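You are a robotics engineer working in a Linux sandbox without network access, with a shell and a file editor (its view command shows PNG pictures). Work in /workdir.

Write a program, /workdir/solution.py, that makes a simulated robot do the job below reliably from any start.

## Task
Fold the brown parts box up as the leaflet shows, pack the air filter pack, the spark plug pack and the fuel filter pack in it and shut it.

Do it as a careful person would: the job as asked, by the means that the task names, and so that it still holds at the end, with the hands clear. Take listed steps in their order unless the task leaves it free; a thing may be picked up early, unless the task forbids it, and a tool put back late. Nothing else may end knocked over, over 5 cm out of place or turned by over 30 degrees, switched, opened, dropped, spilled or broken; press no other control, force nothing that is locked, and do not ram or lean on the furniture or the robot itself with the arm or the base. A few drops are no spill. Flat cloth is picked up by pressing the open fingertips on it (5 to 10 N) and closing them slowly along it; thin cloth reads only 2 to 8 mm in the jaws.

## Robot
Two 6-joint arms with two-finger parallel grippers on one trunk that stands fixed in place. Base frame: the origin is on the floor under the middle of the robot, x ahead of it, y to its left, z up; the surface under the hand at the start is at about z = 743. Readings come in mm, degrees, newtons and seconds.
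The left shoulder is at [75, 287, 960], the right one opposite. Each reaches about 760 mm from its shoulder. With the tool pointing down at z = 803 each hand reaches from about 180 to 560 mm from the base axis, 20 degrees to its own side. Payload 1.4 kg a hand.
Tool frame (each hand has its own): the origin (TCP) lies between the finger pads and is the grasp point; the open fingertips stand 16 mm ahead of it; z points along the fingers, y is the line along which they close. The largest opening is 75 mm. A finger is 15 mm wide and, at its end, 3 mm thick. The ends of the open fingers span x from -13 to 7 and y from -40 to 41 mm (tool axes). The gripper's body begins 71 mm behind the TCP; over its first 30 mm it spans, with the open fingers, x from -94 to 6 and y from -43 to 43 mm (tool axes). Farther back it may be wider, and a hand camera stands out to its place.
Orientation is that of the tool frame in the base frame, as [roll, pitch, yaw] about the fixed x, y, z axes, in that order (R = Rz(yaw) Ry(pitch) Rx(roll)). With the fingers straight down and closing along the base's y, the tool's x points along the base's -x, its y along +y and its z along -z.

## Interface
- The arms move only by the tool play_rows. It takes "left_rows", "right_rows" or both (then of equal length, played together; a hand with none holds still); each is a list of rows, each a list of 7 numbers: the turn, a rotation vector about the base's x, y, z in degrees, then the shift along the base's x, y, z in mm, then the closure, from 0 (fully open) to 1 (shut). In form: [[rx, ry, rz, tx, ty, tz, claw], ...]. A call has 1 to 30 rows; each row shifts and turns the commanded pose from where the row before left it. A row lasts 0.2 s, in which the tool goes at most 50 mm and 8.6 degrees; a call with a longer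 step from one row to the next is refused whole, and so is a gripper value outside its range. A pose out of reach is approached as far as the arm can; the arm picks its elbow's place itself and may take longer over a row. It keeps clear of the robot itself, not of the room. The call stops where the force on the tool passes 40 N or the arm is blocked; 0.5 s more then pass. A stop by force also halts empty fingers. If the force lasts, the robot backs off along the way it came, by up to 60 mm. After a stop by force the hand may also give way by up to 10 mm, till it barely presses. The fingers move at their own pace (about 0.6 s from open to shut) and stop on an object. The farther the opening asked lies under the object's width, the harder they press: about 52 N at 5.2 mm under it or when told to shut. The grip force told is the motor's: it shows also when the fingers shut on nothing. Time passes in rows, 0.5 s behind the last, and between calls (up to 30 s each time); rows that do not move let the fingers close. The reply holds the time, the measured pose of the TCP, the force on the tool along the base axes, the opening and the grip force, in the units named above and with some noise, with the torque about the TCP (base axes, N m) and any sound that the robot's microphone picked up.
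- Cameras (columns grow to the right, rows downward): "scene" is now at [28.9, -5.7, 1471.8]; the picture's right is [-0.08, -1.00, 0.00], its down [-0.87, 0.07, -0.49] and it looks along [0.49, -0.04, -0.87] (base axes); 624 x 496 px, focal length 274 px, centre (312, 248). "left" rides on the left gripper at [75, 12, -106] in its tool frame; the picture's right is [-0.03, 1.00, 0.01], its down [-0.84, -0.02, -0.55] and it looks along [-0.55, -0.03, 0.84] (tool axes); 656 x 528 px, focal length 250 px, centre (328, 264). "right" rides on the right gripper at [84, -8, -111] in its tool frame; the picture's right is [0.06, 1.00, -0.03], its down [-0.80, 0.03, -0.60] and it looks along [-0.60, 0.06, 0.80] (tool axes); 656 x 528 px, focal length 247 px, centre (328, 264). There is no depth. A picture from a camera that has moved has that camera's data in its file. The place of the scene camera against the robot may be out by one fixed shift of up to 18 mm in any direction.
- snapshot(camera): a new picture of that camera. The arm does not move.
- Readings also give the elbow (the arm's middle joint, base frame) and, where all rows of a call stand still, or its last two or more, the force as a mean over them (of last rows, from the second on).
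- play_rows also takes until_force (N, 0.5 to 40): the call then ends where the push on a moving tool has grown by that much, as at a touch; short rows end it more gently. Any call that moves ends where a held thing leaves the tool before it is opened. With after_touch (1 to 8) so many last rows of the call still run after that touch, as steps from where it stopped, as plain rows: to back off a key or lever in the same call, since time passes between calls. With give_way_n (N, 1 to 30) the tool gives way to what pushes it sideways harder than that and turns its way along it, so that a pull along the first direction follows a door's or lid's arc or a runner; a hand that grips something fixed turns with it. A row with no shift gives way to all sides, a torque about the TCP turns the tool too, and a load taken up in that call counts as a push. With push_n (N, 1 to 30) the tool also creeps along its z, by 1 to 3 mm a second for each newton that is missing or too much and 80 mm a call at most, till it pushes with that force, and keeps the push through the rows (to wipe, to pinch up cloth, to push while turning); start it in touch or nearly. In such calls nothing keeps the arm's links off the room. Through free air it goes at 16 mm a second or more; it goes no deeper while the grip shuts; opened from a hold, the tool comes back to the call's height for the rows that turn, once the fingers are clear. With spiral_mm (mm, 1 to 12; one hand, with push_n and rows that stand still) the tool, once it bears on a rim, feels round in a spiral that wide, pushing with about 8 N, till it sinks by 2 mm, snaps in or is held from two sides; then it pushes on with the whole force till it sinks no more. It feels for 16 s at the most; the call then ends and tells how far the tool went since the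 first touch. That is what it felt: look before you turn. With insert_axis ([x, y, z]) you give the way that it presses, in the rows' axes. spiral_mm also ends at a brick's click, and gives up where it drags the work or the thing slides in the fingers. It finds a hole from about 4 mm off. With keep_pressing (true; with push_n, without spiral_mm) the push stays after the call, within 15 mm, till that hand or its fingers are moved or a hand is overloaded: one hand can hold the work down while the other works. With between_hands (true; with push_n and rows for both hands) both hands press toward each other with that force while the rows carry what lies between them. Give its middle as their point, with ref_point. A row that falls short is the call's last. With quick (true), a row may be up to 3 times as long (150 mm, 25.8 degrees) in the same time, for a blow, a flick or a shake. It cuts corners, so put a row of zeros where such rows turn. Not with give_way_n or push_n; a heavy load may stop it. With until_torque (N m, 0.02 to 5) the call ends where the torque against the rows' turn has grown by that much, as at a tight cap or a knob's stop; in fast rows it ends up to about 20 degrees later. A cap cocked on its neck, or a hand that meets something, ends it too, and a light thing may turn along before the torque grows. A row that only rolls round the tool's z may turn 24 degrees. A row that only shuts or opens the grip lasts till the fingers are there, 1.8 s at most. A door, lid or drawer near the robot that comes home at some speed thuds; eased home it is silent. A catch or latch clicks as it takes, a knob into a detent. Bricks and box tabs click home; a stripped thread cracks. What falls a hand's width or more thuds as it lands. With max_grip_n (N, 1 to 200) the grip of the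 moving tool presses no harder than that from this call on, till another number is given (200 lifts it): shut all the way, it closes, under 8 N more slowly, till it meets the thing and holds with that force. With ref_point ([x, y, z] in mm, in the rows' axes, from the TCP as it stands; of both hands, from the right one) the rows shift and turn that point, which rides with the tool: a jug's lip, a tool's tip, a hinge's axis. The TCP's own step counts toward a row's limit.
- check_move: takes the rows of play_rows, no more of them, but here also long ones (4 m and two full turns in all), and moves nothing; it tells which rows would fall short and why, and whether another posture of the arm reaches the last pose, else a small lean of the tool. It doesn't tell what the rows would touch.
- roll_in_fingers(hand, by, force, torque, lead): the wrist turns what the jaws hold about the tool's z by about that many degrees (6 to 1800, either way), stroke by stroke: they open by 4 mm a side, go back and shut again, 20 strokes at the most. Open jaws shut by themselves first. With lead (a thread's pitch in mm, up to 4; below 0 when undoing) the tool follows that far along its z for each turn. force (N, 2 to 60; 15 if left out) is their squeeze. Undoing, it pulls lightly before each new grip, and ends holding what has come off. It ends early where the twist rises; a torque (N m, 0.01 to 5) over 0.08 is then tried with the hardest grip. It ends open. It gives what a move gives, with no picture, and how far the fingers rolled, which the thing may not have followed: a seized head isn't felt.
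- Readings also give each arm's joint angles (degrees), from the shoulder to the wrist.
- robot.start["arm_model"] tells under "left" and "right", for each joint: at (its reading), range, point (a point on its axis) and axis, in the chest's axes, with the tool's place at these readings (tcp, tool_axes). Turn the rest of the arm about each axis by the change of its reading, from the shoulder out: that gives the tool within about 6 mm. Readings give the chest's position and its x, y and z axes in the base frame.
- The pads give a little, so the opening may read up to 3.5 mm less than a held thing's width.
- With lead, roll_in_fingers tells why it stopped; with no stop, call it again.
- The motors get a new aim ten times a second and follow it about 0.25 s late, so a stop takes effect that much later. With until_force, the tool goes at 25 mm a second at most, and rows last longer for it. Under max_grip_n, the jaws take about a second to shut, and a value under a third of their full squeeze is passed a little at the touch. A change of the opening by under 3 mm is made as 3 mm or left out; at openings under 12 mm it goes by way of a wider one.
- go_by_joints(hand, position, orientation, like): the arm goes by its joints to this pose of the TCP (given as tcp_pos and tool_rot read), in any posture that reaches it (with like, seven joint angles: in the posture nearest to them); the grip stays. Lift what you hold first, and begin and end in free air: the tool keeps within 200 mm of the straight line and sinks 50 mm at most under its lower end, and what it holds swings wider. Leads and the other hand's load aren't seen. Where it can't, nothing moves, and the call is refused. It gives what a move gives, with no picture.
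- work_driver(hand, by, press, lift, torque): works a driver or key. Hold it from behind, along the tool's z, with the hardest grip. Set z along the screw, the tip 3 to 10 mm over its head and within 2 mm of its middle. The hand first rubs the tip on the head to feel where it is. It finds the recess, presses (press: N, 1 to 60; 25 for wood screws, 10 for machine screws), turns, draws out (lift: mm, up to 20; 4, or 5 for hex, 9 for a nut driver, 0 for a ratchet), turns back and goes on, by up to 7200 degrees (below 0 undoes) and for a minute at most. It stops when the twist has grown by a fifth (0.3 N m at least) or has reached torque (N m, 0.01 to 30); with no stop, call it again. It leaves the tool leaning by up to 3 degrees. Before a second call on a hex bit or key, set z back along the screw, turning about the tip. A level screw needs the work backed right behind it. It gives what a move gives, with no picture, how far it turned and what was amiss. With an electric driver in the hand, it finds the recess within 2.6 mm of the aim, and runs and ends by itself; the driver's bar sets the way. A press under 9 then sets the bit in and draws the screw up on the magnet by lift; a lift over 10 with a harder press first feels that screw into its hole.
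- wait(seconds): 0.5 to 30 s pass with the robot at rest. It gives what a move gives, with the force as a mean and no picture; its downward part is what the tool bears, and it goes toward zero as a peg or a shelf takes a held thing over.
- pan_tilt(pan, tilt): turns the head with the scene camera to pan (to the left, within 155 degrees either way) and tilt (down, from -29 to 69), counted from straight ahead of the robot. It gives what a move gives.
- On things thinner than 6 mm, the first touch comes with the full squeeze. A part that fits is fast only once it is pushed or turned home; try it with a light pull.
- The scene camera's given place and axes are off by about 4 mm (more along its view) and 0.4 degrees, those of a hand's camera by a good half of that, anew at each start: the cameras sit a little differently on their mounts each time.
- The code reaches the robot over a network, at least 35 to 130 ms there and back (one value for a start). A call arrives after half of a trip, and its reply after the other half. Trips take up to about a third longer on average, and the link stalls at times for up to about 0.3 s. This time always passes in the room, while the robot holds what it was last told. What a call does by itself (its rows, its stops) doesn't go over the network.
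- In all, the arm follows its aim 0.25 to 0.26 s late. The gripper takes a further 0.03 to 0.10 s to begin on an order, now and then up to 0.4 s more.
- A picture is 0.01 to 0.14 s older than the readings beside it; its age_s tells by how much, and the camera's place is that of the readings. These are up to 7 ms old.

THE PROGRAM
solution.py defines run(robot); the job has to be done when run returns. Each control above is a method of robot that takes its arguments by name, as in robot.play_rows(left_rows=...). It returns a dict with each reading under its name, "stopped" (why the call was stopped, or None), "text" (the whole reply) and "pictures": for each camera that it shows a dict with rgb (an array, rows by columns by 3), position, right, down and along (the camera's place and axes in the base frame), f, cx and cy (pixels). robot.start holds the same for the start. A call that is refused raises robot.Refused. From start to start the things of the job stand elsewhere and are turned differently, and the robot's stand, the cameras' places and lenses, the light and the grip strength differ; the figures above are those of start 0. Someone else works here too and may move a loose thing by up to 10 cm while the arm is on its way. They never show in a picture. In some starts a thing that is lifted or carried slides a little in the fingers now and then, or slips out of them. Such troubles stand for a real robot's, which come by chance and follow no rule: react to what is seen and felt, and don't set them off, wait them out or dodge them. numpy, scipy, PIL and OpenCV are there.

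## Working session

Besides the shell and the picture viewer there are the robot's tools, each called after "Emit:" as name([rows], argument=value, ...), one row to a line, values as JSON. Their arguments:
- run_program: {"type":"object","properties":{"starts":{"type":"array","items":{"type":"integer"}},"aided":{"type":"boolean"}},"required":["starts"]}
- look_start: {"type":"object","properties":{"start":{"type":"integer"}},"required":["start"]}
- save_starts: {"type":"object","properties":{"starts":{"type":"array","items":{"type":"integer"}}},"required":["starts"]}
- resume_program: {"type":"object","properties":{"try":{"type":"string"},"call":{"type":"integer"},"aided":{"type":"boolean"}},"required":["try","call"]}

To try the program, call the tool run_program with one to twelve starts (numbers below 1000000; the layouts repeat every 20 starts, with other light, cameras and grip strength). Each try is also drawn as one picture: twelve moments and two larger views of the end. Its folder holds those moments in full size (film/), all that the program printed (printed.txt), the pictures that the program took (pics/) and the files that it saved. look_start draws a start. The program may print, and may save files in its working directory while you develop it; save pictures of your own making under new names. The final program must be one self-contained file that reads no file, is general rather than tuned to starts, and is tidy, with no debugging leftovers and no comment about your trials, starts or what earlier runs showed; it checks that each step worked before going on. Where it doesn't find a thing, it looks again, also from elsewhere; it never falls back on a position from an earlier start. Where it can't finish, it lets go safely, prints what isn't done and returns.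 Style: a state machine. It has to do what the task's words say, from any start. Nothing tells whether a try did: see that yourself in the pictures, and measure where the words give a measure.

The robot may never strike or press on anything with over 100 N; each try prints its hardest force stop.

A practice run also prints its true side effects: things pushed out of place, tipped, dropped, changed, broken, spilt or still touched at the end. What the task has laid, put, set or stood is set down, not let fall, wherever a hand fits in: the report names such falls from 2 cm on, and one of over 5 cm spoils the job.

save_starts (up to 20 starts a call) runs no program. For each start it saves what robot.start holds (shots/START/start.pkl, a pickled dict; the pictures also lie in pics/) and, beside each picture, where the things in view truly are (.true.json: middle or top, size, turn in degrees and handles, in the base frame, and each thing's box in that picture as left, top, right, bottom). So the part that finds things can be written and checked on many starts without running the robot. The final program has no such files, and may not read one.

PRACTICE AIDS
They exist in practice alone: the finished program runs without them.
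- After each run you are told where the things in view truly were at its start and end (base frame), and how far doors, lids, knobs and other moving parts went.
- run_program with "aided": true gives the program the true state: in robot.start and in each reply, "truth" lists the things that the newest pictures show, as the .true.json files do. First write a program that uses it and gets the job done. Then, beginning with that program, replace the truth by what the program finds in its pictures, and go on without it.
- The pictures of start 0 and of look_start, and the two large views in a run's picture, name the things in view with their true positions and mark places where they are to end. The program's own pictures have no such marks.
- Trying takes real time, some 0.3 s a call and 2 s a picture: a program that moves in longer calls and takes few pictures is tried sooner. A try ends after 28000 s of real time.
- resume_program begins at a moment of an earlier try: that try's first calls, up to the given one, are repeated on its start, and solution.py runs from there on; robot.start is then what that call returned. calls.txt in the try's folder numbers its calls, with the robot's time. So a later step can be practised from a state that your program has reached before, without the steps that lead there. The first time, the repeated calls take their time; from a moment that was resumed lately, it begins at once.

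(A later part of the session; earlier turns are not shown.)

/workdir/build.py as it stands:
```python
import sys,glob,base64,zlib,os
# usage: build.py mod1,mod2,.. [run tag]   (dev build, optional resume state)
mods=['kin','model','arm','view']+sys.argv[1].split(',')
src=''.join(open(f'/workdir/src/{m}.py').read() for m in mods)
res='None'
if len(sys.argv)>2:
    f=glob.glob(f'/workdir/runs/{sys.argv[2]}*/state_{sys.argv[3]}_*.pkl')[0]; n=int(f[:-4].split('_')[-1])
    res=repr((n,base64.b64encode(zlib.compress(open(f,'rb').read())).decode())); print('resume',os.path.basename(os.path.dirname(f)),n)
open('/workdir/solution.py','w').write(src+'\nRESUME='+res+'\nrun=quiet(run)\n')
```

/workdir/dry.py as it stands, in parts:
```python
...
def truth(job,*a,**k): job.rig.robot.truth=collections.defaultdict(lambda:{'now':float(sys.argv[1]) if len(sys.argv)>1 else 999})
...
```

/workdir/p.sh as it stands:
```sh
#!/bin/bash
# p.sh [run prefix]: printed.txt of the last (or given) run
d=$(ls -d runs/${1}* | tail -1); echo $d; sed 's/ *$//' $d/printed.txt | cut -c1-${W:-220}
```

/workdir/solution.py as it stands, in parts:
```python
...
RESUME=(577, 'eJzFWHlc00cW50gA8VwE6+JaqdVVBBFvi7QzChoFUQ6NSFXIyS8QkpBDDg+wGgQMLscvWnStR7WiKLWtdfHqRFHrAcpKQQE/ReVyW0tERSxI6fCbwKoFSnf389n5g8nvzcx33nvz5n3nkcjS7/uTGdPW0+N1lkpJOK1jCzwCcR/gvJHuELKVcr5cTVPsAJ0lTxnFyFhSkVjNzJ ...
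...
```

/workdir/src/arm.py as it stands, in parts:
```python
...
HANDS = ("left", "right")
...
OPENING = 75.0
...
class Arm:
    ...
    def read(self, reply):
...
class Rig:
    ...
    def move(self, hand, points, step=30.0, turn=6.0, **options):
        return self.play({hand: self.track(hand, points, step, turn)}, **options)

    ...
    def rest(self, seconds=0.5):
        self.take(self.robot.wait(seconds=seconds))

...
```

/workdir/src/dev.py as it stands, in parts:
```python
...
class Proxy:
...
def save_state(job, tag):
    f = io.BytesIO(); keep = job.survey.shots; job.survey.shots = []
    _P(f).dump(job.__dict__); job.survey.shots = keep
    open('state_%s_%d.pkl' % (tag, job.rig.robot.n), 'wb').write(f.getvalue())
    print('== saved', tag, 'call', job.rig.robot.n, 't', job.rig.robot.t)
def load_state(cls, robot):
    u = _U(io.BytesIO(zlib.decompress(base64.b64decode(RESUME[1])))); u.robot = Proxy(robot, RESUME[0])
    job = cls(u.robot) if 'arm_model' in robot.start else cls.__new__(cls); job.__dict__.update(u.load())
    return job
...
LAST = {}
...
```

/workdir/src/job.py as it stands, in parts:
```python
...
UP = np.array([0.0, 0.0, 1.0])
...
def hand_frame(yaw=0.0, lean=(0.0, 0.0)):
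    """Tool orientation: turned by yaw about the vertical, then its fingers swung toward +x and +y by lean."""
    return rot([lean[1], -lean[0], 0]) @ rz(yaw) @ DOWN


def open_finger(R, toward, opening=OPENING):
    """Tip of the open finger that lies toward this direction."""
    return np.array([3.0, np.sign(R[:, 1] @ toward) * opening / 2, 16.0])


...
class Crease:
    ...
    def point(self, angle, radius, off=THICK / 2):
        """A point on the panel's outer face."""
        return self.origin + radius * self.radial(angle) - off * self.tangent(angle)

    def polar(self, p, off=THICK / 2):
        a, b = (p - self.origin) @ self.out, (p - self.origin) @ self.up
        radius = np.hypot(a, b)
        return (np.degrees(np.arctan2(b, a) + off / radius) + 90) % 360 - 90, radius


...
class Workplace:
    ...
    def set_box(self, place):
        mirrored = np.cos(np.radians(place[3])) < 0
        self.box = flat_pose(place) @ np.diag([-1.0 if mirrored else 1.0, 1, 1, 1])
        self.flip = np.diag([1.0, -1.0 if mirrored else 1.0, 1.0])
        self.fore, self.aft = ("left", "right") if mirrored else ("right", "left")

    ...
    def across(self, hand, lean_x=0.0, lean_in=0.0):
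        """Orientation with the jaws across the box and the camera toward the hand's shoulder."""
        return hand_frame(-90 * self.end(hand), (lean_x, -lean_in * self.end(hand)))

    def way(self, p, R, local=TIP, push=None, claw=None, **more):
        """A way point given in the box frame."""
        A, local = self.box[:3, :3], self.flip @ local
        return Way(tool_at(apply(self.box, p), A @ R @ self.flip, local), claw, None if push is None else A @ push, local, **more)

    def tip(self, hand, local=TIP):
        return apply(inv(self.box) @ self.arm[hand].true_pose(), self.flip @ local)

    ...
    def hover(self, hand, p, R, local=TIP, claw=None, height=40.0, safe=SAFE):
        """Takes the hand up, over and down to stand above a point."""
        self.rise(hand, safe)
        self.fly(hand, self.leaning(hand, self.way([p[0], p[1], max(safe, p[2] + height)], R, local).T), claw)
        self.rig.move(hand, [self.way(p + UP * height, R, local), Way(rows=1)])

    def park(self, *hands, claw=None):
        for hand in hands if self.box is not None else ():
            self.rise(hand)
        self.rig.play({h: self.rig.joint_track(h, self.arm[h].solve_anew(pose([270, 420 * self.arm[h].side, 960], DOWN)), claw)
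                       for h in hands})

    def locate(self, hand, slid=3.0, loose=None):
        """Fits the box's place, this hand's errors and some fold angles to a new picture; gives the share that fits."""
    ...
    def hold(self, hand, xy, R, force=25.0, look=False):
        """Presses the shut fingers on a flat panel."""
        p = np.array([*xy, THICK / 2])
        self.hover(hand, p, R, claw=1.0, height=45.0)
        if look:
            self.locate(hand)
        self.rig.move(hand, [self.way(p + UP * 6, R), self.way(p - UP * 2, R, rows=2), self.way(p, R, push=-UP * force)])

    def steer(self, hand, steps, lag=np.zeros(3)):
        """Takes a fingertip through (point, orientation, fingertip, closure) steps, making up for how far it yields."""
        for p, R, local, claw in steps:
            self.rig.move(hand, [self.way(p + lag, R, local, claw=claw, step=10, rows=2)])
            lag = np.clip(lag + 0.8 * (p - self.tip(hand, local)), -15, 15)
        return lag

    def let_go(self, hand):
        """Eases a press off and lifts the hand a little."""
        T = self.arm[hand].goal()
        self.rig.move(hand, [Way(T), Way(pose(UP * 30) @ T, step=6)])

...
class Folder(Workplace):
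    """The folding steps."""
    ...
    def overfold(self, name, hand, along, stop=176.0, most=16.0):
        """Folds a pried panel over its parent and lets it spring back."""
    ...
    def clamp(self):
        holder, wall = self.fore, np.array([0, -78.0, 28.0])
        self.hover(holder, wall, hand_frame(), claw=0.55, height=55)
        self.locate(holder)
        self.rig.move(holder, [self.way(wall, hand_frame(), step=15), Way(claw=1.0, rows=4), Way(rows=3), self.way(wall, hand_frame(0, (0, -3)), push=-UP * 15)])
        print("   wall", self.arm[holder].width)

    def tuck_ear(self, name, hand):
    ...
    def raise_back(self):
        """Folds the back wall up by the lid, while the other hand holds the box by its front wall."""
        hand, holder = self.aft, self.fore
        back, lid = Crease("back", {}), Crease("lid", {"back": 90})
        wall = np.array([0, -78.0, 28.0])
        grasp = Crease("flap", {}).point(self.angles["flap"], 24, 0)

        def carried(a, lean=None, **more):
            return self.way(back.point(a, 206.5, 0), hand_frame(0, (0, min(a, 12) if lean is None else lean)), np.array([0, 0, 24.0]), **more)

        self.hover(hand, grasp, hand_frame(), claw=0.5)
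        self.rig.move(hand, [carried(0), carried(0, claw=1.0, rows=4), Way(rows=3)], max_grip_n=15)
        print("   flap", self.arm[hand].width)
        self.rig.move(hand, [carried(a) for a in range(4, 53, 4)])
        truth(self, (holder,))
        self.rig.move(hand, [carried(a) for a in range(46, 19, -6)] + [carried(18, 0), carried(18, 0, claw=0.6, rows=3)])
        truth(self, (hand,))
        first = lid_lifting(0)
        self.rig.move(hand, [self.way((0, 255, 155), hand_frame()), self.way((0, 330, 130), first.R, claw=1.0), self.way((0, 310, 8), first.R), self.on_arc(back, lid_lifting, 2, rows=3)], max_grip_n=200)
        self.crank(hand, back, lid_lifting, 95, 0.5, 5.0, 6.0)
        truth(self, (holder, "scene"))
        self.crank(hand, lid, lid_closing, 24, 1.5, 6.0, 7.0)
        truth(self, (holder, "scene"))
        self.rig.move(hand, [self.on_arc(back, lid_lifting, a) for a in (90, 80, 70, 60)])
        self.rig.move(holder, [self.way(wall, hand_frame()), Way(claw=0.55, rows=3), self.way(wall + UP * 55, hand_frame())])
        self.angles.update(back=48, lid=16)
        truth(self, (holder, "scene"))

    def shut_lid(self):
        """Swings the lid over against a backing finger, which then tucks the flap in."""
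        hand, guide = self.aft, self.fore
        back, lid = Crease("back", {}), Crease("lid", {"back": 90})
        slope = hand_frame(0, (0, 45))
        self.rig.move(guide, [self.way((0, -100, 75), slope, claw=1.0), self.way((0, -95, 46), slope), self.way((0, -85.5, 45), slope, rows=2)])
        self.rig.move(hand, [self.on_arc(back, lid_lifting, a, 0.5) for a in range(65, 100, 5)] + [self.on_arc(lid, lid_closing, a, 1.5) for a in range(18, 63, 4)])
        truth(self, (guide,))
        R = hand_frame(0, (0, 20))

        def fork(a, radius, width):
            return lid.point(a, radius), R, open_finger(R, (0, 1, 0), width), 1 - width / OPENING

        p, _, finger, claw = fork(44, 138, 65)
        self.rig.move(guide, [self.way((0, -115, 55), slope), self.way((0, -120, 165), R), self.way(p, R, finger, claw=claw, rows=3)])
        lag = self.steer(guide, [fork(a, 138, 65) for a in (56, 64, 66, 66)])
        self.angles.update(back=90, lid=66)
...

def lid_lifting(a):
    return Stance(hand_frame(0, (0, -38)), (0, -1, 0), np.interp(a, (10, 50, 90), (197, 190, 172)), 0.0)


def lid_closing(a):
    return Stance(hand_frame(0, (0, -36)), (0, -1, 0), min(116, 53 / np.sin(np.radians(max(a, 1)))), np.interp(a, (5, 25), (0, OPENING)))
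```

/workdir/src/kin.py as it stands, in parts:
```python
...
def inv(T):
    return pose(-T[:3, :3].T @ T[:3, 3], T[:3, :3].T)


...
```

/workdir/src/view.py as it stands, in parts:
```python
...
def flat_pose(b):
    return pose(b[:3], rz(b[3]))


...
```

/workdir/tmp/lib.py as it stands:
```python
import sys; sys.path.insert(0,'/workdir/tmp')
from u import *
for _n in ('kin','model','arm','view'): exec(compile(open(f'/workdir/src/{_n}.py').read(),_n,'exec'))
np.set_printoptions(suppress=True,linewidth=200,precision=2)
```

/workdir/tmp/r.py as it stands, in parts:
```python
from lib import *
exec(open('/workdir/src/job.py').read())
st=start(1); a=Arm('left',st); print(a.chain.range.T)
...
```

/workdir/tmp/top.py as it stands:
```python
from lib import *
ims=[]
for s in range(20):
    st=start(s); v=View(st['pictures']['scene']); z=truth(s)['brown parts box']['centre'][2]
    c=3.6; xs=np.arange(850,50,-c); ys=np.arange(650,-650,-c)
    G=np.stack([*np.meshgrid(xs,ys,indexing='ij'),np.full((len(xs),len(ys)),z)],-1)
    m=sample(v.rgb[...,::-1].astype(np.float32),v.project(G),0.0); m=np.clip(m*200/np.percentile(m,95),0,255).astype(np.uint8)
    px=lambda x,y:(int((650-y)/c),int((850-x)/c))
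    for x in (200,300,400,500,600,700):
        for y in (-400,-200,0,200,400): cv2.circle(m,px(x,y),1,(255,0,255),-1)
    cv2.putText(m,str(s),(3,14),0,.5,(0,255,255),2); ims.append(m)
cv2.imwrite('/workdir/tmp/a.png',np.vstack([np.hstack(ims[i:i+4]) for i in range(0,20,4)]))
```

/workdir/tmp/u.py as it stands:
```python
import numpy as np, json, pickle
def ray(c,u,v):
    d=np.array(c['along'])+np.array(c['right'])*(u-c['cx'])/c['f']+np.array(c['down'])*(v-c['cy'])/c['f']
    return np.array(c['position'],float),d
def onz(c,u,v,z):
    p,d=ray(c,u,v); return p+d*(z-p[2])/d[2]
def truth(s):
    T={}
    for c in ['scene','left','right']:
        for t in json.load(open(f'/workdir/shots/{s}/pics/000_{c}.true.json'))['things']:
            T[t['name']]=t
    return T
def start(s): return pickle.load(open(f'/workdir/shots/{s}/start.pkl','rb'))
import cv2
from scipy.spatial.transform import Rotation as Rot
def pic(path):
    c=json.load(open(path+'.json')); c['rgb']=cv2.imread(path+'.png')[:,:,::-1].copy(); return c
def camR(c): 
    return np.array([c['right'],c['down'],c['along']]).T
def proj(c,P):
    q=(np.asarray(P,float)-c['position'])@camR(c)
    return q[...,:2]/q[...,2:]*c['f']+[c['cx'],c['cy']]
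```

Emit:
resume_program(try="040_start1", call=577, aided=true)

```text
start 1: the program ran to its end; ended at 859 s after 37 calls; force stops 0; side effects: none; picture: runs/045_start1/film.png
truly, at the start (base frame, mm): brown parts box middle [324.0, -103.0, 734.0], turned 2.0 degrees; air filter pack middle [324.0, -352.0, 743.0], turned 176.0 degrees; brown parts box inside top [324.0, -101.0, 735.0], turned 2.0 degrees; spark plug pack middle [484.0, -377.0, 745.0], turned -32.0 degrees; fuel filter pack middle [420.0, 356.0, 744.0], turned -130.0 degrees; brown parts box inner wall middle [328.0, -270.0, 734.0], turned to -0.0 degrees (shut 90.0, open 0.0); brown parts box wall top middle [327.0, -241.0, 734.0], turned to -0.0 degrees (shut 90.0, open 0.0); brown parts box lid middle [318.0, 109.0, 734.0], turned to 0.0 degrees (shut 90.0, open 0.0); brown parts box front wall middle [327.0, -211.0, 734.0], turned to -0.0 degrees (shut 90.0, open 0.0); brown parts box back wall middle [321.0, 6.0, 734.0], turned to -0.0 degrees (shut 90.0, open 0.0); brown parts box left lid wing middle [205.0, 109.0, 734.0], turned to 0.0 degrees (shut 90.0, open 0.0); brown parts box left back ear middle [198.0, 2.0, 734.0], turned to 0.0 degrees (shut 90.0, open 0.0); brown parts box right front ear middle [450.0, -207.0, 734.0], turned to -0.0 degrees (shut 90.0, open 0.0); brown parts box lid flap middle [315.0, 207.0, 734.0], turned to 0.0 degrees (shut 90.0, open 0.0); brown parts box left front ear middle [204.0, -213.0, 734.0], turned to -0.0 degrees (shut 90.0, open 0.0); brown parts box right lid wing middle [430.0, 115.0, 734.0], turned to 0.0 degrees (shut 90.0, open 0.0)
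truly, at the end (base frame, mm): brown parts box middle [389.0, -105.0, 734.0], turned -1.0 degrees; air filter pack middle [324.0, -352.0, 743.0], turned 176.0 degrees; spark plug pack middle [484.0, -377.0, 745.0], turned -32.0 degrees; fuel filter pack middle [420.0, 356.0, 744.0], turned -130.0 degrees; brown parts box wall top middle [387.0, -184.0, 787.0], turned to 88.1 degrees (shut 90.0, open 0.0); brown parts box lid flap middle [387.0, -175.0, 789.0], turned to 92.4 degrees (shut 90.0, open 0.0); brown parts box front wall middle [387.0, -187.0, 761.0], turned to 89.5 degrees (shut 90.0, open 0.0); brown parts box inner wall middle [387.0, -180.0, 761.0], turned to 91.2 degrees (shut 90.0, open 0.0); brown parts box left lid wing middle [298.0, -101.0, 779.0], turned to 92.7 degrees (shut 90.0, open 0.0); brown parts box left side middle [292.0, -103.0, 761.0], turned to 89.7 degrees (shut 90.0, open 0.0); brown parts box lid middle [389.0, -97.0, 799.0], turned to 84.0 degrees (shut 90.0, open 0.0); brown parts box right side middle [485.0, -108.0, 761.0], turned to 89.7 degrees (shut 90.0, open 0.0)
truly, parts that move: brown parts box inner wall turns from 90 (shut) to 0 (open) degrees: -0 at the start, -0 to 91.2 on the way, 91.2 at the end; brown parts box wall top turns from 90 (shut) to 0 (open) degrees: -0 at the start, -0 to 88.2 on the way, 88.1 at the end; brown parts box lid turns from 90 (shut) to 0 (open) degrees: 0 at the start, 0 to 92.1 on the way, 84 at the end; brown parts box front wall turns from 90 (shut) to 0 (open) degrees: -0 at the start, -0 to 89.5 on the way, 89.5 at the end; brown parts box back wall turns from 90 (shut) to 0 (open) degrees: -0 at the start, -0 to 90.5 on the way, 86.9 at the end; brown parts box left lid wing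 turns from 90 (shut) to 0 (open) degrees: 0 at the start, 0 to 92.7 on the way, 92.7 at the end; brown parts box left back ear turns from 90 (shut) to 0 (open) degrees: 0 at the start, 0 to 94.3 on the way, 89.4 at the end; brown parts box right front ear turns from 90 (shut) to 0 (open) degrees: -0 at the start, -0 to -0 on the way, -0 at the end
```

```bash
cd /workdir && W=200 ./p.sh
```

```text
runs/045_start1
   locate right 0.57 147 [-0.1 -4.3  0. ] [ 0.8 -1.8 -1. ] []
T n581 390 -84 734 -1 0 rim=88 front=90 inner=91 lid=53 back=90 flap=83 bear+=102 wing+=90 bear-=92 wing-=93 side+=89
   locate right 0.9 191 [ 0.5 -3.1 -0.4] [0.7 1.1 0.8] [-1.6  5. ]
T n588 390 -85 734 -1 0 lid=64 fear-=90
   lag [ 3.3  7.9 -0.4]
T n594 388 -79 734 -1 0 flap=99 lid=69
   lag [ 4.6  1.4 -2.9]
T n599 390 -78 734 -1 0 flap=96 lid=80
T n603 389 -106 734 -1 0 back=87 lid=78 bear+=98
   lid (np.float64(92.43021128877137), np.float64(139.48069556013954))
T n606 389 -106 734 -1 0 flap=88 back=90 lid=92 bear+=95 bear-=94
T n612 flap=92 side-=90 lid=84
== saved shut call 612 t 828.1
T n614 fear-=90 rim=88 flap=92 front=90 inner=91 wing-=93 side-=90 lid=84 side+=90
```

```bash
cd /workdir
python3 - <<'E'
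s=open('src/job.py').read()
i=s.index('        R = hand_frame(0, (0, 20))'); j=s.index('def lid_lifting')
s=s[:i]+'''
        def fork(a, radius, width, lean):
            R = hand_frame(0, (0, lean))
            return lid.point(a, radius), R, open_finger(R, (0, 1, 0), width), 1 - width / OPENING

        p, R, finger, claw = fork(44, 140, OPENING, 12)
        self.rig.move(guide, [self.way((0, -125, 55), slope), self.way((0, -130, 175), R), self.way(p + UP * 15, R, finger, claw=claw, rows=3)])
        lag = self.steer(guide, [fork(a, 140, OPENING, 8) for a in (56, 64, 67, 67)])
        self.angles.update(back=90, lid=66)
        self.locate(guide, 7, {"lid": 2, "flap": 6})
        truth(self, (guide,))
        lag = self.steer(guide, [fork(66, 141, 44, 8), fork(66, 132, 40, 12), fork(66, 122, 38, 18), fork(66, 115, 38, 20), fork(66, 114, 38, 20)], lag)
        print("   lag", lag); truth(self, (guide,))
        lag = self.steer(guide, [fork(a, 113, 38, 20) for a in (70, 74, 77, 78)], lag)
        print("   lag", lag); truth(self, (guide,))
        self.steer(guide, [fork(78, 116, 60, 14), fork(78, 116, OPENING, 8)], lag * UP)
        truth(self, (guide,))
        self.let_go(hand)
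        p, R, finger, _ = fork(92, 116, OPENING, 8)
        self.rig.move(guide, [self.way(p, R, finger, -UP * 2, step=6), self.way(p, R, finger, -UP * 8, rows=3)])
        print("   lid", lid.polar(self.tip(guide, finger))); truth(self, (guide,))
        self.let_go(guide)


'''+s[j:]
s=s.replace('''        self.hover(hand, grasp, hand_frame(), claw=0.5)
        self.rig.move(hand, [carried(0), ''','''        self.hover(hand, grasp, hand_frame(), claw=0.25)
        self.rig.move(hand, [self.way((*grasp[:2], 8), hand_frame()), ''')
open('src/job.py','w').write(s)
E
cat > src/exp2.py <<'E'

def run(robot):
    if RESUME: job=load_state(Folder,robot); job.rig.carrying=False
    else:
        job=Folder(Proxy(robot)); job.park(*HANDS); job.set_box([390,-75,735,1]); job.angles.update({'flap':25,'wing+':25,'wing-':25})
    for n,s,stop in (('wing+',1,176),('wing-',-1,156),('flap',0,120)):
        job.hold(job.fore,(-s*40,160 if s else 170),job.across(job.fore,5+8*s,32),25)
        job.overfold(n,job.aft,255*abs(s),stop,9); truth(job,(job.aft,)); job.park(job.aft); job.let_go(job.fore)
    job.clamp(); job.tuck_ear('bear+',job.aft); job.tuck_ear('bear-',job.aft); save_state(job,'tuck')
    job.raise_back(); job.locate(job.fore); save_state(job,'back')
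    job.shut_lid(); job.park(job.fore); job.park(job.aft); truth(job); save_state(job,'shut')
    job.rig.rest(30); job.rig.rest(30); truth(job)
E
python3 build.py job,dev,exp2; python3 dry.py | sed 's/  *$//'; python3 build.py job,dev,exp2 036 wp
```

```text
dry done
resume 036_start1 409
```

Emit:
resume_program(try="036_start1", call=409, aided=true)

```text
start 1: the program ran to its end; ended at 884 s after 202 calls; force stops 0; side effects: none; picture: runs/046_start1/film.png
truly, at the start (base frame, mm): brown parts box middle [324.0, -103.0, 734.0], turned 2.0 degrees; air filter pack middle [324.0, -352.0, 743.0], turned 176.0 degrees; brown parts box inside top [324.0, -101.0, 735.0], turned 2.0 degrees; spark plug pack middle [484.0, -377.0, 745.0], turned -32.0 degrees; fuel filter pack middle [420.0, 356.0, 744.0], turned -130.0 degrees; brown parts box inner wall middle [328.0, -270.0, 734.0], turned to -0.0 degrees (shut 90.0, open 0.0); brown parts box wall top middle [327.0, -241.0, 734.0], turned to -0.0 degrees (shut 90.0, open 0.0); brown parts box lid middle [318.0, 109.0, 734.0], turned to 0.0 degrees (shut 90.0, open 0.0); brown parts box front wall middle [327.0, -211.0, 734.0], turned to -0.0 degrees (shut 90.0, open 0.0); brown parts box back wall middle [321.0, 6.0, 734.0], turned to -0.0 degrees (shut 90.0, open 0.0); brown parts box left lid wing middle [205.0, 109.0, 734.0], turned to 0.0 degrees (shut 90.0, open 0.0); brown parts box left back ear middle [198.0, 2.0, 734.0], turned to 0.0 degrees (shut 90.0, open 0.0); brown parts box right front ear middle [450.0, -207.0, 734.0], turned to -0.0 degrees (shut 90.0, open 0.0); brown parts box lid flap middle [315.0, 207.0, 734.0], turned to 0.0 degrees (shut 90.0, open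 0.0); brown parts box left front ear middle [204.0, -213.0, 734.0], turned to -0.0 degrees (shut 90.0, open 0.0); brown parts box right lid wing middle [430.0, 115.0, 734.0], turned to 0.0 degrees (shut 90.0, open 0.0)
truly, at the end (base frame, mm): brown parts box middle [341.0, -389.0, 734.0], turned 31.0 degrees; air filter pack middle [340.0, -523.0, 743.0], turned -148.0 degrees; brown parts box inside top [340.0, -387.0, 735.0], turned 31.0 degrees; spark plug pack middle [484.0, -427.0, 745.0], turned 19.0 degrees; fuel filter pack middle [420.0, 356.0, 744.0], turned -130.0 degrees; brown parts box left lid wing middle [187.0, -322.0, 835.0], turned to 76.6 degrees (shut 90.0, open 0.0); brown parts box lid flap middle [256.0, -250.0, 912.0], turned to 68.5 degrees (shut 90.0, open 0.0); brown parts box left side middle [258.0, -439.0, 761.0], turned to 89.1 degrees (shut 90.0, open 0.0); brown parts box wall top middle [382.0, -456.0, 787.0], turned to 88.0 degrees (shut 90.0, open 0.0); brown parts box left back ear middle [243.0, -358.0, 761.0], turned to 90.8 degrees (shut 90.0, open 0.0); brown parts box lid middle [260.0, -256.0, 826.0], turned to 50.6 degrees (shut 90.0, open 0.0); brown parts box inner wall middle [380.0, -453.0, 761.0], turned to 91.3 degrees (shut 90.0, open 0.0); brown parts box front wall middle [384.0, -459.0, 761.0], turned to 89.5 degrees (shut 90.0, open 0.0); brown parts box back wall middle [285.0, -298.0, 743.0], turned to 21.0 degrees (shut 90.0, open 0.0); brown parts box right lid wing middle [348.0, -224.0, 835.0], turned to 90.1 degrees (shut 90.0, open 0.0); brown parts box right back ear middle [361.0, -291.0, 761.0], turned to 100.6 degrees (shut 90.0, open 0.0)
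truly, parts that move: brown parts box inner wall turns from 90 (shut) to 0 (open) degrees: -0 at the start, -0 to 91.3 on the way, 91.3 at the end; brown parts box wall top turns from 90 (shut) to 0 (open) degrees: -0 at the start, -0 to 89.5 on the way, 88 at the end; brown parts box lid turns from 90 (shut) to 0 (open) degrees: 0 at the start, -2 to 97.7 on the way, 50.6 at the end; brown parts box front wall turns from 90 (shut) to 0 (open) degrees: -0 at the start, -0 to 90.5 on the way, 89.5 at the end; brown parts box back wall turns from 90 (shut) to 0 (open) degrees: -0 at the start, -0.1 to 90.9 on the way, 21 at the end; brown parts box left lid wing turns from 90 (shut) to 0 (open) degrees: 0 at the start, 0 to 153.6 on the way, 76.6 at the end; brown parts box left back ear turns from 90 (shut) to 0 (open) degrees: 0 at the start, 0 to 171.2 on the way, 90.8 at the end; brown parts box right front ear turns from 90 (shut) to 0 (open) degrees: -0 at the start, -0 to 90 on the way, 89.6 at the end
```

```bash
cd /workdir && W=150 ./p.sh | grep -v "crank\|locate"
```

```text
runs/046_start1
T n432 390 -73 734 0 0 flap=25 wing+=172 bear-=65 wing-=28 bear+=83 side-=89 side+=89 inner=90 rim=89
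T n435 390 -73 734 0 0 wing+=90
T n459 390 -73 734 0 0 wing-=154
T n462 390 -73 734 0 0 wing-=79
T n483 390 -73 734 0 0 flap=130
T n486 390 -73 734 0 0 flap=68
   wall 8.9
   # 508 left hand out of reach, approached as far as the arm can: row 2 (row 2: the arm would meet the other arm; short by 4.0 mm and 1.0 degrees)
   # 509 left hand out of reach, approached as far as the arm can: row 1 (row 1: the arm would meet the other arm; short by 14.0 mm and 3.0 degrees)
   # 510 left hand out of reach, approached as far as the arm can: row 1 (row 1: the arm would meet the other arm; short by 18.0 mm and 4.0 degrees)
   # 511 left hand out of reach, approached as far as the arm can: row 1 (row 1: the arm would meet the other arm; short by 23.0 mm and 5.0 degrees)
   # 512 left hand out of reach, approached as far as the arm can: row 1 (row 1: the arm would meet the other arm; short by 24.0 mm and 5.0 degrees)
T n513 390 -74 734 0 0 front=90 bear+=172 fear+=90 fear-=90
T n516 390 -74 734 0 0 bear+=102
T n529 390 -74 734 0 0 bear-=171
T n532 390 -74 734 0 0 bear-=92
== saved tuck call 532 t 731.0
   flap 30.0
T n537 390 -74 734 0 0 flap=54 lid=14
T n539 390 -74 734 0 0 flap=77 lid=-0
T n563 390 -75 734 0 0 flap=68 lid=13
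T n567 390 -75 734 0 0 lid=30 back=90
T n571 390 -77 734 0 0 lid=13
== saved back call 572 t 777.0
T n575 389 -83 734 0 0 lid=40 bear-=99
T n582 390 -85 734 0 0 bear-=101
   # 583 stopped in row 3 (right hand): the held thing left the tool; the commanded pose is now the measured one
   # 585 stopped in row 2 (right hand): the held thing left the tool; the commanded pose is now the measured one
   # 588 stopped in row 1 (right hand): the held thing left the tool; the commanded pose is now the measured one
   lag [ 0.9 -0.3 -7.6]
T n591 388 -229 755 1 15 lid=83 flap=101 back=28 wing-=77 bear-=91
   lag [  2.5 -10.3 -15. ]
T n596 394 -234 740 1 4 lid=98 back=4
T n599 394 -234 741 1 5 lid=94 flap=96
   lid (np.float64(75.800782083012), np.float64(110.86358224008136))
T n602 395 -235 741 2 5 flap=98
T n608 341 -389 734 31 0 flap=68 lid=51 back=21
== saved shut call 608 t 823.0
T n611 341 -389 734 31 0
```

```bash
cd /workdir; sed -i "s/('wing-',-1,156)/('wing-',-1,176)/" src/exp2.py; sed -i 's/carried(0, claw=1.0, rows=4), Way(rows=3)\]/carried(0, claw=1.0, rows=4), Way(rows=9)]/' src/job.py; python3 build.py job,dev,exp2 036 wp
```

```text
resume 036_start1 409
```

Emit:
resume_program(try="036_start1", call=409, aided=true)

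```text
start 1: the program ran to its end; ended at 882 s after 202 calls; force stops 0; side effects: none; picture: runs/047_start1/film.png
truly, at the start (base frame, mm): brown parts box middle [324.0, -103.0, 734.0], turned 2.0 degrees; air filter pack middle [324.0, -352.0, 743.0], turned 176.0 degrees; brown parts box inside top [324.0, -101.0, 735.0], turned 2.0 degrees; spark plug pack middle [484.0, -377.0, 745.0], turned -32.0 degrees; fuel filter pack middle [420.0, 356.0, 744.0], turned -130.0 degrees; brown parts box inner wall middle [328.0, -270.0, 734.0], turned to -0.0 degrees (shut 90.0, open 0.0); brown parts box wall top middle [327.0, -241.0, 734.0], turned to -0.0 degrees (shut 90.0, open 0.0); brown parts box lid middle [318.0, 109.0, 734.0], turned to 0.0 degrees (shut 90.0, open 0.0); brown parts box front wall middle [327.0, -211.0, 734.0], turned to -0.0 degrees (shut 90.0, open 0.0); brown parts box back wall middle [321.0, 6.0, 734.0], turned to -0.0 degrees (shut 90.0, open 0.0); brown parts box left lid wing middle [205.0, 109.0, 734.0], turned to 0.0 degrees (shut 90.0, open 0.0); brown parts box left back ear middle [198.0, 2.0, 734.0], turned to 0.0 degrees (shut 90.0, open 0.0); brown parts box right front ear middle [450.0, -207.0, 734.0], turned to -0.0 degrees (shut 90.0, open 0.0); brown parts box lid flap middle [315.0, 207.0, 734.0], turned to 0.0 degrees (shut 90.0, open 0.0); brown parts box left front ear middle [204.0, -213.0, 734.0], turned to -0.0 degrees (shut 90.0, open 0.0); brown parts box right lid wing middle [430.0, 115.0, 734.0], turned to 0.0 degrees (shut 90.0, open 0.0)
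truly, at the end (base frame, mm): brown parts box middle [386.0, -96.0, 734.0], turned -1.0 degrees; air filter pack middle [324.0, -352.0, 743.0], turned 176.0 degrees; brown parts box inside top [386.0, -94.0, 735.0], turned -1.0 degrees; spark plug pack middle [484.0, -377.0, 745.0], turned -32.0 degrees; fuel filter pack middle [420.0, 356.0, 744.0], turned -130.0 degrees; brown parts box wall top middle [384.0, -174.0, 787.0], turned to 88.2 degrees (shut 90.0, open 0.0); brown parts box front wall middle [384.0, -178.0, 761.0], turned to 89.5 degrees (shut 90.0, open 0.0); brown parts box inner wall middle [384.0, -170.0, 761.0], turned to 91.1 degrees (shut 90.0, open 0.0); brown parts box right front ear middle [452.0, -176.0, 761.0], turned to 89.6 degrees (shut 90.0, open 0.0); brown parts box left side middle [290.0, -93.0, 761.0], turned to 89.3 degrees (shut 90.0, open 0.0); brown parts box lid flap middle [388.0, -30.0, 936.0], turned to 49.0 degrees (shut 90.0, open 0.0); brown parts box lid middle [389.0, 4.0, 850.0], turned to 50.6 degrees (shut 90.0, open 0.0); brown parts box left lid wing middle [297.0, -14.0, 849.0], turned to 91.8 degrees (shut 90.0, open 0.0); brown parts box right side middle [483.0, -98.0, 761.0], turned to 89.3 degrees (shut 90.0, open 0.0)
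truly, parts that move: brown parts box inner wall turns from 90 (shut) to 0 (open) degrees: -0 at the start, -0 to 91.2 on the way, 91.1 at the end; brown parts box wall top turns from 90 (shut) to 0 (open) degrees: -0 at the start, -0 to 89.9 on the way, 88.2 at the end; brown parts box lid turns from 90 (shut) to 0 (open) degrees: 0 at the start, -1.3 to 87.4 on the way, 50.6 at the end; brown parts box front wall turns from 90 (shut) to 0 (open) degrees: -0 at the start, -0 to 90.5 on the way, 89.5 at the end; brown parts box back wall turns from 90 (shut) to 0 (open) degrees: -0 at the start, -0.1 to 90.5 on the way, 68.8 at the end; brown parts box left lid wing turns from 90 (shut) to 0 (open) degrees: 0 at the start, 0 to 172 on the way, 91.8 at the end; brown parts box left back ear turns from 90 (shut) to 0 (open) degrees: 0 at the start, 0 to 171.5 on the way, 89.5 at the end; brown parts box right front ear turns from 90 (shut) to 0 (open) degrees: -0 at the start, -0 to 90 on the way, 89.6 at the end
```

```bash
cd /workdir && W=150 ./p.sh | sed -n '/saved back/,$p'
```

```text
== saved back call 575 t 780.5
T n578 391 -80 734 -1 0 lid=55 back=90
   locate right 0.62 255 [ 0.  -2.1 -0.8] [0.  1.1 0.4] [-0.4  9.8]
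T n585 391 -81 734 -1 0 lid=65
   lag [3.8 9.5 2.1]
T n591 389 -75 734 -1 0 flap=90 lid=70
   lag [  7.8   4.3 -15. ]
T n596 389 -75 734 -1 0 lid=77 back=86 bear+=93
T n599 385 -81 734 -1 0 flap=62 back=90 lid=81 bear+=90
   lid (np.float64(88.02934620516396), np.float64(115.18950501360418))
T n602 385 -81 734 -1 0 flap=23 lid=87
T n608 386 -96 734 -1 0 flap=49 lid=51
== saved shut call 608 t 821.1
T n611 386 -96 734 -1 0
```

```bash
cd /workdir && python3 - <<'E'
s=open('src/job.py').read()
i=s.index('        self.angles.update(back=90, lid=66)'); j=s.index('def lid_lifting')
s=s[:i]+'''        self.rig.move(hand, [self.way((0, 85, 38), lid_closing(0).R, claw=1.0, rows=6)])
        lag = self.steer(guide, [fork(66, 141, 48, 8), fork(66, 130, 46, 12), fork(66, 118, 44, 18)], lag)
        for radius in (103, 96, 89):
            lag = self.steer(guide, [fork(65, radius + d, 44, 20) for d in (6, 0, 0)], lag)
            print("   lag", lag, self.tip(hand)); truth(self, (guide,))
            lower = self.steer(guide, [fork(a, radius, 44, 20) for a in (70, 74, 77, 78)], lag)
            print("   lag", lower, self.tip(hand), lid.polar(self.tip(guide, fork(78, radius, 44, 20)[2]))); truth(self, (guide,))
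            if lower[2] > -10:
                break
        self.steer(guide, [fork(79, radius + 6, 60, 16), fork(79, radius + 10, OPENING, 10)], lower * UP)
        truth(self, (guide,))
        self.let_go(hand)
        p, R, finger, _ = fork(92, radius + 10, OPENING, 10)
        self.rig.move(guide, [self.way(p, R, finger, -UP * 2, step=6), self.way(p, R, finger, -UP * 8, rows=3)])
        print("   lid", lid.polar(self.tip(guide, finger))); truth(self, (guide,))
        self.let_go(guide)


'''+s[j:]
open('src/job.py','w').write(s)
E
cat > src/exp2.py <<'E'

def run(robot):
    if RESUME: job=load_state(Folder,robot); job.rig.carrying=False
    else:
        job=Folder(Proxy(robot)); job.park(*HANDS); job.set_box([390,-75,735,1]); job.angles['flap']=83; job.clamp(); job.raise_back()
    job.shut_lid(); truth(job,(job.fore,)); job.park(job.fore); job.park(job.aft); truth(job); save_state(job,'shut')
    job.rig.rest(30); job.rig.rest(30); truth(job)
E
python3 build.py job,dev,exp2; python3 dry.py | sed 's/  *$//'; python3 build.py job,dev,exp2 047 back
```

```text
dry done
resume 047_start1 575
```

Emit:
resume_program(try="047_start1", call=575, aided=true)

```text
start 1: the program ran to its end; ended at 901 s after 55 calls; force stops 0; side effects: none; picture: runs/048_start1/film.png
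truly, at the start (base frame, mm): brown parts box middle [324.0, -103.0, 734.0], turned 2.0 degrees; air filter pack middle [324.0, -352.0, 743.0], turned 176.0 degrees; brown parts box inside top [324.0, -101.0, 735.0], turned 2.0 degrees; spark plug pack middle [484.0, -377.0, 745.0], turned -32.0 degrees; fuel filter pack middle [420.0, 356.0, 744.0], turned -130.0 degrees; brown parts box inner wall middle [328.0, -270.0, 734.0], turned to -0.0 degrees (shut 90.0, open 0.0); brown parts box wall top middle [327.0, -241.0, 734.0], turned to -0.0 degrees (shut 90.0, open 0.0); brown parts box lid middle [318.0, 109.0, 734.0], turned to 0.0 degrees (shut 90.0, open 0.0); brown parts box front wall middle [327.0, -211.0, 734.0], turned to -0.0 degrees (shut 90.0, open 0.0); brown parts box back wall middle [321.0, 6.0, 734.0], turned to -0.0 degrees (shut 90.0, open 0.0); brown parts box left lid wing middle [205.0, 109.0, 734.0], turned to 0.0 degrees (shut 90.0, open 0.0); brown parts box left back ear middle [198.0, 2.0, 734.0], turned to 0.0 degrees (shut 90.0, open 0.0); brown parts box right front ear middle [450.0, -207.0, 734.0], turned to -0.0 degrees (shut 90.0, open 0.0); brown parts box lid flap middle [315.0, 207.0, 734.0], turned to 0.0 degrees (shut 90.0, open 0.0); brown parts box left front ear middle [204.0, -213.0, 734.0], turned to -0.0 degrees (shut 90.0, open 0.0); brown parts box right lid wing middle [430.0, 115.0, 734.0], turned to 0.0 degrees (shut 90.0, open 0.0)
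truly, at the end (base frame, mm): brown parts box middle [390.0, -91.0, 734.0], turned 0.0 degrees; air filter pack middle [324.0, -352.0, 743.0], turned 176.0 degrees; brown parts box inside top [390.0, -89.0, 735.0], turned 0.0 degrees; spark plug pack middle [484.0, -377.0, 745.0], turned -32.0 degrees; fuel filter pack middle [420.0, 356.0, 744.0], turned -130.0 degrees; brown parts box wall top middle [390.0, -169.0, 787.0], turned to 88.1 degrees (shut 90.0, open 0.0); brown parts box lid flap middle [390.0, -160.0, 790.0], turned to 92.5 degrees (shut 90.0, open 0.0); brown parts box front wall middle [390.0, -172.0, 761.0], turned to 89.5 degrees (shut 90.0, open 0.0); brown parts box inner wall middle [390.0, -165.0, 761.0], turned to 91.1 degrees (shut 90.0, open 0.0); brown parts box right front ear middle [457.0, -169.0, 761.0], turned to 89.6 degrees (shut 90.0, open 0.0); brown parts box left lid wing middle [298.0, -88.0, 780.0], turned to 89.8 degrees (shut 90.0, open 0.0); brown parts box left side middle [293.0, -90.0, 761.0], turned to 89.3 degrees (shut 90.0, open 0.0); brown parts box lid middle [390.0, -82.0, 799.0], turned to 83.8 degrees (shut 90.0, open 0.0); brown parts box right lid wing middle [482.0, -88.0, 780.0], turned to 90.0 degrees (shut 90.0, open 0.0); brown parts box right side middle [487.0, -91.0, 761.0], turned to 89.3 degrees (shut 90.0, open 0.0)
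truly, parts that move: brown parts box inner wall turns from 90 (shut) to 0 (open) degrees: -0 at the start, -0 to 91.2 on the way, 91.1 at the end; brown parts box wall top turns from 90 (shut) to 0 (open) degrees: -0 at the start, -0 to 89.9 on the way, 88.1 at the end; brown parts box lid turns from 90 (shut) to 0 (open) degrees: 0 at the start, -1.3 to 86.7 on the way, 83.8 at the end; brown parts box front wall turns from 90 (shut) to 0 (open) degrees: -0 at the start, -0 to 90.5 on the way, 89.5 at the end; brown parts box back wall turns from 90 (shut) to 0 (open) degrees: -0 at the start, -0.1 to 90.5 on the way, 86.9 at the end; brown parts box left lid wing turns from 90 (shut) to 0 (open) degrees: 0 at the start, 0 to 172 on the way, 89.8 at the end; brown parts box left back ear turns from 90 (shut) to 0 (open) degrees: 0 at the start, 0 to 171.5 on the way, 89.4 at the end; brown parts box right front ear turns from 90 (shut) to 0 (open) degrees: -0 at the start, -0 to 90 on the way, 89.6 at the end
```

```bash
cd /workdir && W=150 ./p.sh
```

```text
runs/048_start1
T n578 391 -81 734 -1 0 rim=88 front=90 inner=91 lid=55 back=90 fear+=90 flap=69 bear+=102 wing+=92 bear-=91 side+=89
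   lag [-0.7 15.   1.7] [ 5.9 83.3 38.1]
T n591 392 -80 734 -3 0 flap=122 back=85 lid=72 bear+=90 wing-=92
   lag [  3.7   3.5 -10.2] [ 6.  83.4 38. ] (np.float64(76.4885576829073), np.float64(100.90775784950422))
T n596 392 -80 734 -3 0 flap=125 lid=79
   lag [ 0.1 15.   6.4] [ 6.1 84.7 37.6]
T n600 392 -79 734 -2 0 flap=129 lid=70 bear-=89
   lag [  3.4   7.2 -14.1] [ 6.4 86.2 37.3] (np.float64(75.24201057662845), np.float64(94.69319484312376))
T n605 393 -78 738 -2 3 lid=80
   lag [-0.3 15.   3.9] [ 6.3 87.1 36.9]
T n609 393 -76 734 -2 0 flap=132 lid=70
   lag [  1.4   3.  -15. ] [ 6.3 92.2 35.4] (np.float64(74.37927288573934), np.float64(84.29598741606844))
T n614 393 -75 748 -2 10 lid=87 wing+=90 wing-=90
T n617 392 -88 734 0 0 flap=93 lid=83
   lid (np.float64(85.27556924249978), np.float64(96.93841560160348))
T n620 392 -90 734 0 0 lid=85
T n622 390 -91 734 0 0 fear-=90
T n627 390 -91 734 0 0 side-=89
== saved shut call 627 t 839.5
T n630 390 -91 734 0 0
```

```bash
cd /workdir && cat > src/exp2.py <<'E'

def run(robot):
    job=load_state(Folder,robot); h=job.fore
    for y,f in ((-65,6),(-70,20)):
        job.hover(h,np.array([0,y,80.]),hand_frame(),claw=1.0)
        job.rig.move(h,[job.way((0,y,52),hand_frame(),step=8),job.way((0,y,50),hand_frame(),push=-UP*f,rows=3)])
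        print(job.tip(h)); LAST.clear(); truth(job,(h,'scene'))
        job.rig.move(h,[job.way((0,y,50),hand_frame()),job.way((0,y,90),hand_frame(),step=4)]); truth(job,(h,'scene'))
        job.rig.rest(30); job.rig.rest(30); truth(job,(h,'scene'))
    job.park(h); truth(job)
E
python3 build.py job,dev,exp2 048 shut
```

```text
resume 048_start1 627
```

Emit:
resume_program(try="048_start1", call=627, aided=true)

```text
start 1: the program ran to its end; ended at 986 s after 28 calls; force stops 0; side effects: none; picture: runs/049_start1/film.png
truly, at the start (base frame, mm): brown parts box middle [324.0, -103.0, 734.0], turned 2.0 degrees; air filter pack middle [324.0, -352.0, 743.0], turned 176.0 degrees; brown parts box inside top [324.0, -101.0, 735.0], turned 2.0 degrees; spark plug pack middle [484.0, -377.0, 745.0], turned -32.0 degrees; fuel filter pack middle [420.0, 356.0, 744.0], turned -130.0 degrees; brown parts box inner wall middle [328.0, -270.0, 734.0], turned to -0.0 degrees (shut 90.0, open 0.0); brown parts box wall top middle [327.0, -241.0, 734.0], turned to -0.0 degrees (shut 90.0, open 0.0); brown parts box lid middle [318.0, 109.0, 734.0], turned to 0.0 degrees (shut 90.0, open 0.0); brown parts box front wall middle [327.0, -211.0, 734.0], turned to -0.0 degrees (shut 90.0, open 0.0); brown parts box back wall middle [321.0, 6.0, 734.0], turned to -0.0 degrees (shut 90.0, open 0.0); brown parts box left lid wing middle [205.0, 109.0, 734.0], turned to 0.0 degrees (shut 90.0, open 0.0); brown parts box left back ear middle [198.0, 2.0, 734.0], turned to 0.0 degrees (shut 90.0, open 0.0); brown parts box right front ear middle [450.0, -207.0, 734.0], turned to -0.0 degrees (shut 90.0, open 0.0); brown parts box lid flap middle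 [315.0, 207.0, 734.0], turned to 0.0 degrees (shut 90.0, open 0.0); brown parts box left front ear middle [204.0, -213.0, 734.0], turned to -0.0 degrees (shut 90.0, open 0.0); brown parts box right lid wing middle [430.0, 115.0, 734.0], turned to 0.0 degrees (shut 90.0, open 0.0)
truly, at the end (base frame, mm): air filter pack middle [324.0, -352.0, 743.0], turned 176.0 degrees; spark plug pack middle [484.0, -377.0, 745.0], turned -32.0 degrees; fuel filter pack middle [420.0, 356.0, 744.0], turned -130.0 degrees; brown parts box wall top middle [389.0, -169.0, 787.0], turned to 88.1 degrees (shut 90.0, open 0.0); brown parts box front wall middle [389.0, -172.0, 761.0], turned to 89.5 degrees (shut 90.0, open 0.0); brown parts box inner wall middle [389.0, -165.0, 761.0], turned to 91.1 degrees (shut 90.0, open 0.0); brown parts box lid flap middle [389.0, -161.0, 759.0], turned to 85.6 degrees (shut 90.0, open 0.0); brown parts box left side middle [293.0, -90.0, 761.0], turned to 89.7 degrees (shut 90.0, open 0.0); brown parts box left lid wing middle [297.0, -86.0, 763.0], turned to 89.8 degrees (shut 90.0, open 0.0); brown parts box lid middle [390.0, -84.0, 784.0], turned to 94.2 degrees (shut 90.0, open 0.0); brown parts box right side middle [486.0, -91.0, 761.0], turned to 89.7 degrees (shut 90.0, open 0.0)
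truly, parts that move: brown parts box inner wall turns from 90 (shut) to 0 (open) degrees: -0 at the start, -0 to 91.2 on the way, 91.1 at the end; brown parts box wall top turns from 90 (shut) to 0 (open) degrees: -0 at the start, -0 to 88.2 on the way, 88.1 at the end; brown parts box lid turns from 90 (shut) to 0 (open) degrees: 0 at the start, 0 to 94.2 on the way, 94.2 at the end; brown parts box front wall turns from 90 (shut) to 0 (open) degrees: -0 at the start, -0 to 89.5 on the way, 89.5 at the end; brown parts box back wall turns from 90 (shut) to 0 (open) degrees: -0 at the start, -0 to 90.5 on the way, 87.9 at the end; brown parts box left lid wing turns from 90 (shut) to 0 (open) degrees: 0 at the start, 0 to 92.1 on the way, 89.8 at the end; brown parts box left back ear turns from 90 (shut) to 0 (open) degrees: 0 at the start, 0 to 91.6 on the way, 91.1 at the end; brown parts box right front ear turns from 90 (shut) to 0 (open) degrees: -0 at the start, -0 to -0 on the way, -0 at the end
```

```bash
cd /workdir && W=150 ./p.sh
```

```text
runs/049_start1
[ -1.1 -65.3  47.9]
T n632 rim=88 inner=91 flap=87 front=90 lid=93 fear-=90 side+=90 wing-=90 side-=90 back=89 bear-=92
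T n635 390 -90 734 0 0
T n639 390 -90 734 0 0
[ -0.5 -71.1  46.2]
T n645 rim=88 inner=91 flap=86 front=90 lid=94 fear-=90 side+=90 wing-=90 side-=90 back=88 bear-=91
T n648 389 -90 734 0 0
T n652 389 -90 734 0 0
T n655 389 -90 734 0 0
```

```bash
cd /workdir
cp src/job.py src/job1.py; cd tmp && python3 top.py && python3 - <<'E'
from lib import *
import collections
names=collections.Counter()
for s in range(20):
    t=truth(s); b=t['brown parts box']; lid=np.array(t['brown parts box lid']['centre'])-b['centre']; yaw=np.degrees(np.arctan2(lid[1],lid[0]))-90
    B=inv(flat_pose([*b['centre'],yaw]))
    print(s,'%.0f %.0f %.0f'%(*b['centre'][:2],yaw),*['%s(%.0f,%.0f,%.0f|%s)'%(k[0],*v['centre'][:2],v['yaw'],'x'.join('%.0f'%q for q in v['size'])) for k,v in t.items() if 'pack' in k])
    names.update(k for k in t if 'pack' not in k and 'brown' not in k)
print(names)
E
```

```text
0 376 -61 10 a(496,367,2|93x55x21) s(508,-373,-12|91x28x26) f(581,-200,-77|66x32x23)
1 324 -103 2 a(324,-352,176|96x57x21) s(484,-377,-32|93x28x25) f(420,356,-130|63x31x23)
2 278 39 13 a(335,443,-150|90x54x22) s(331,-286,20|85x26x24) f(225,-218,167|63x31x25)
3 356 110 2 a(517,-268,-11|95x56x23) s(203,450,28|88x27x25) f(347,-137,-49|63x31x24)
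4 421 -79 13 a(380,-391,-23|93x55x23) s(639,-272,-82|91x28x24) f(442,336,-56|63x31x23)
5 405 15 -28 a(426,408,70|94x56x23) s(509,-288,-94|85x26x24) f(264,-199,104|66x32x25)
6 304 97 20 a(562,-67,31|92x55x22) s(396,-152,156|84x25x25) f(63,497,-66|67x32x26)
7 307 6 5 a(408,338,141|93x55x23) s(227,-332,-26|83x25x23) f(366,-322,13|62x30x25)
8 339 13 -198 a(488,267,-165|94x56x22) s(465,-252,88|82x25x25) f(428,-394,-31|68x33x25)
9 519 120 21 a(424,-154,-22|101x60x23) s(570,475,170|82x25x26) f(453,-308,-91|70x34x24)
10 455 -155 -29 a(441,268,13|94x56x22) s(217,-262,57|80x24x22) f(426,-541,-12|67x33x23)
11 351 -48 -15 a(449,-318,-47|102x61x23) s(287,-309,77|92x28x23) f(343,340,141|62x30x24)
12 380 -7 16 a(324,-358,1|100x60x22) s(443,-247,-145|90x27x24) f(264,397,-62|69x34x24)
13 379 -185 25 a(286,-506,-24|93x56x23) s(498,286,152|88x27x25) f(214,-420,94|71x34x24)
14 394 -10 3 a(302,-405,-97|100x60x23) s(470,-269,-16|86x26x24) f(348,380,-24|64x31x24)
15 437 137 -156 a(510,-293,-103|98x58x23) s(555,339,97|89x27x24) f(357,-278,117|67x33x24)
16 396 -38 -24 a(478,-304,-108|101x60x20) s(293,371,-75|92x28x24) f(579,-272,-45|71x34x23)
17 505 17 53 a(387,-386,50|99x59x21) s(574,-274,158|88x27x25) f(582,317,85|63x31x23)
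18 504 94 -219 a(493,-242,-1|91x54x22) s(369,368,145|87x26x23) f(285,-296,102|66x32x23)
19 452 -132 -39 a(517,266,-61|94x56x22) s(562,-314,72|86x26x26) f(436,-462,-67|69x33x25)
Counter()
```

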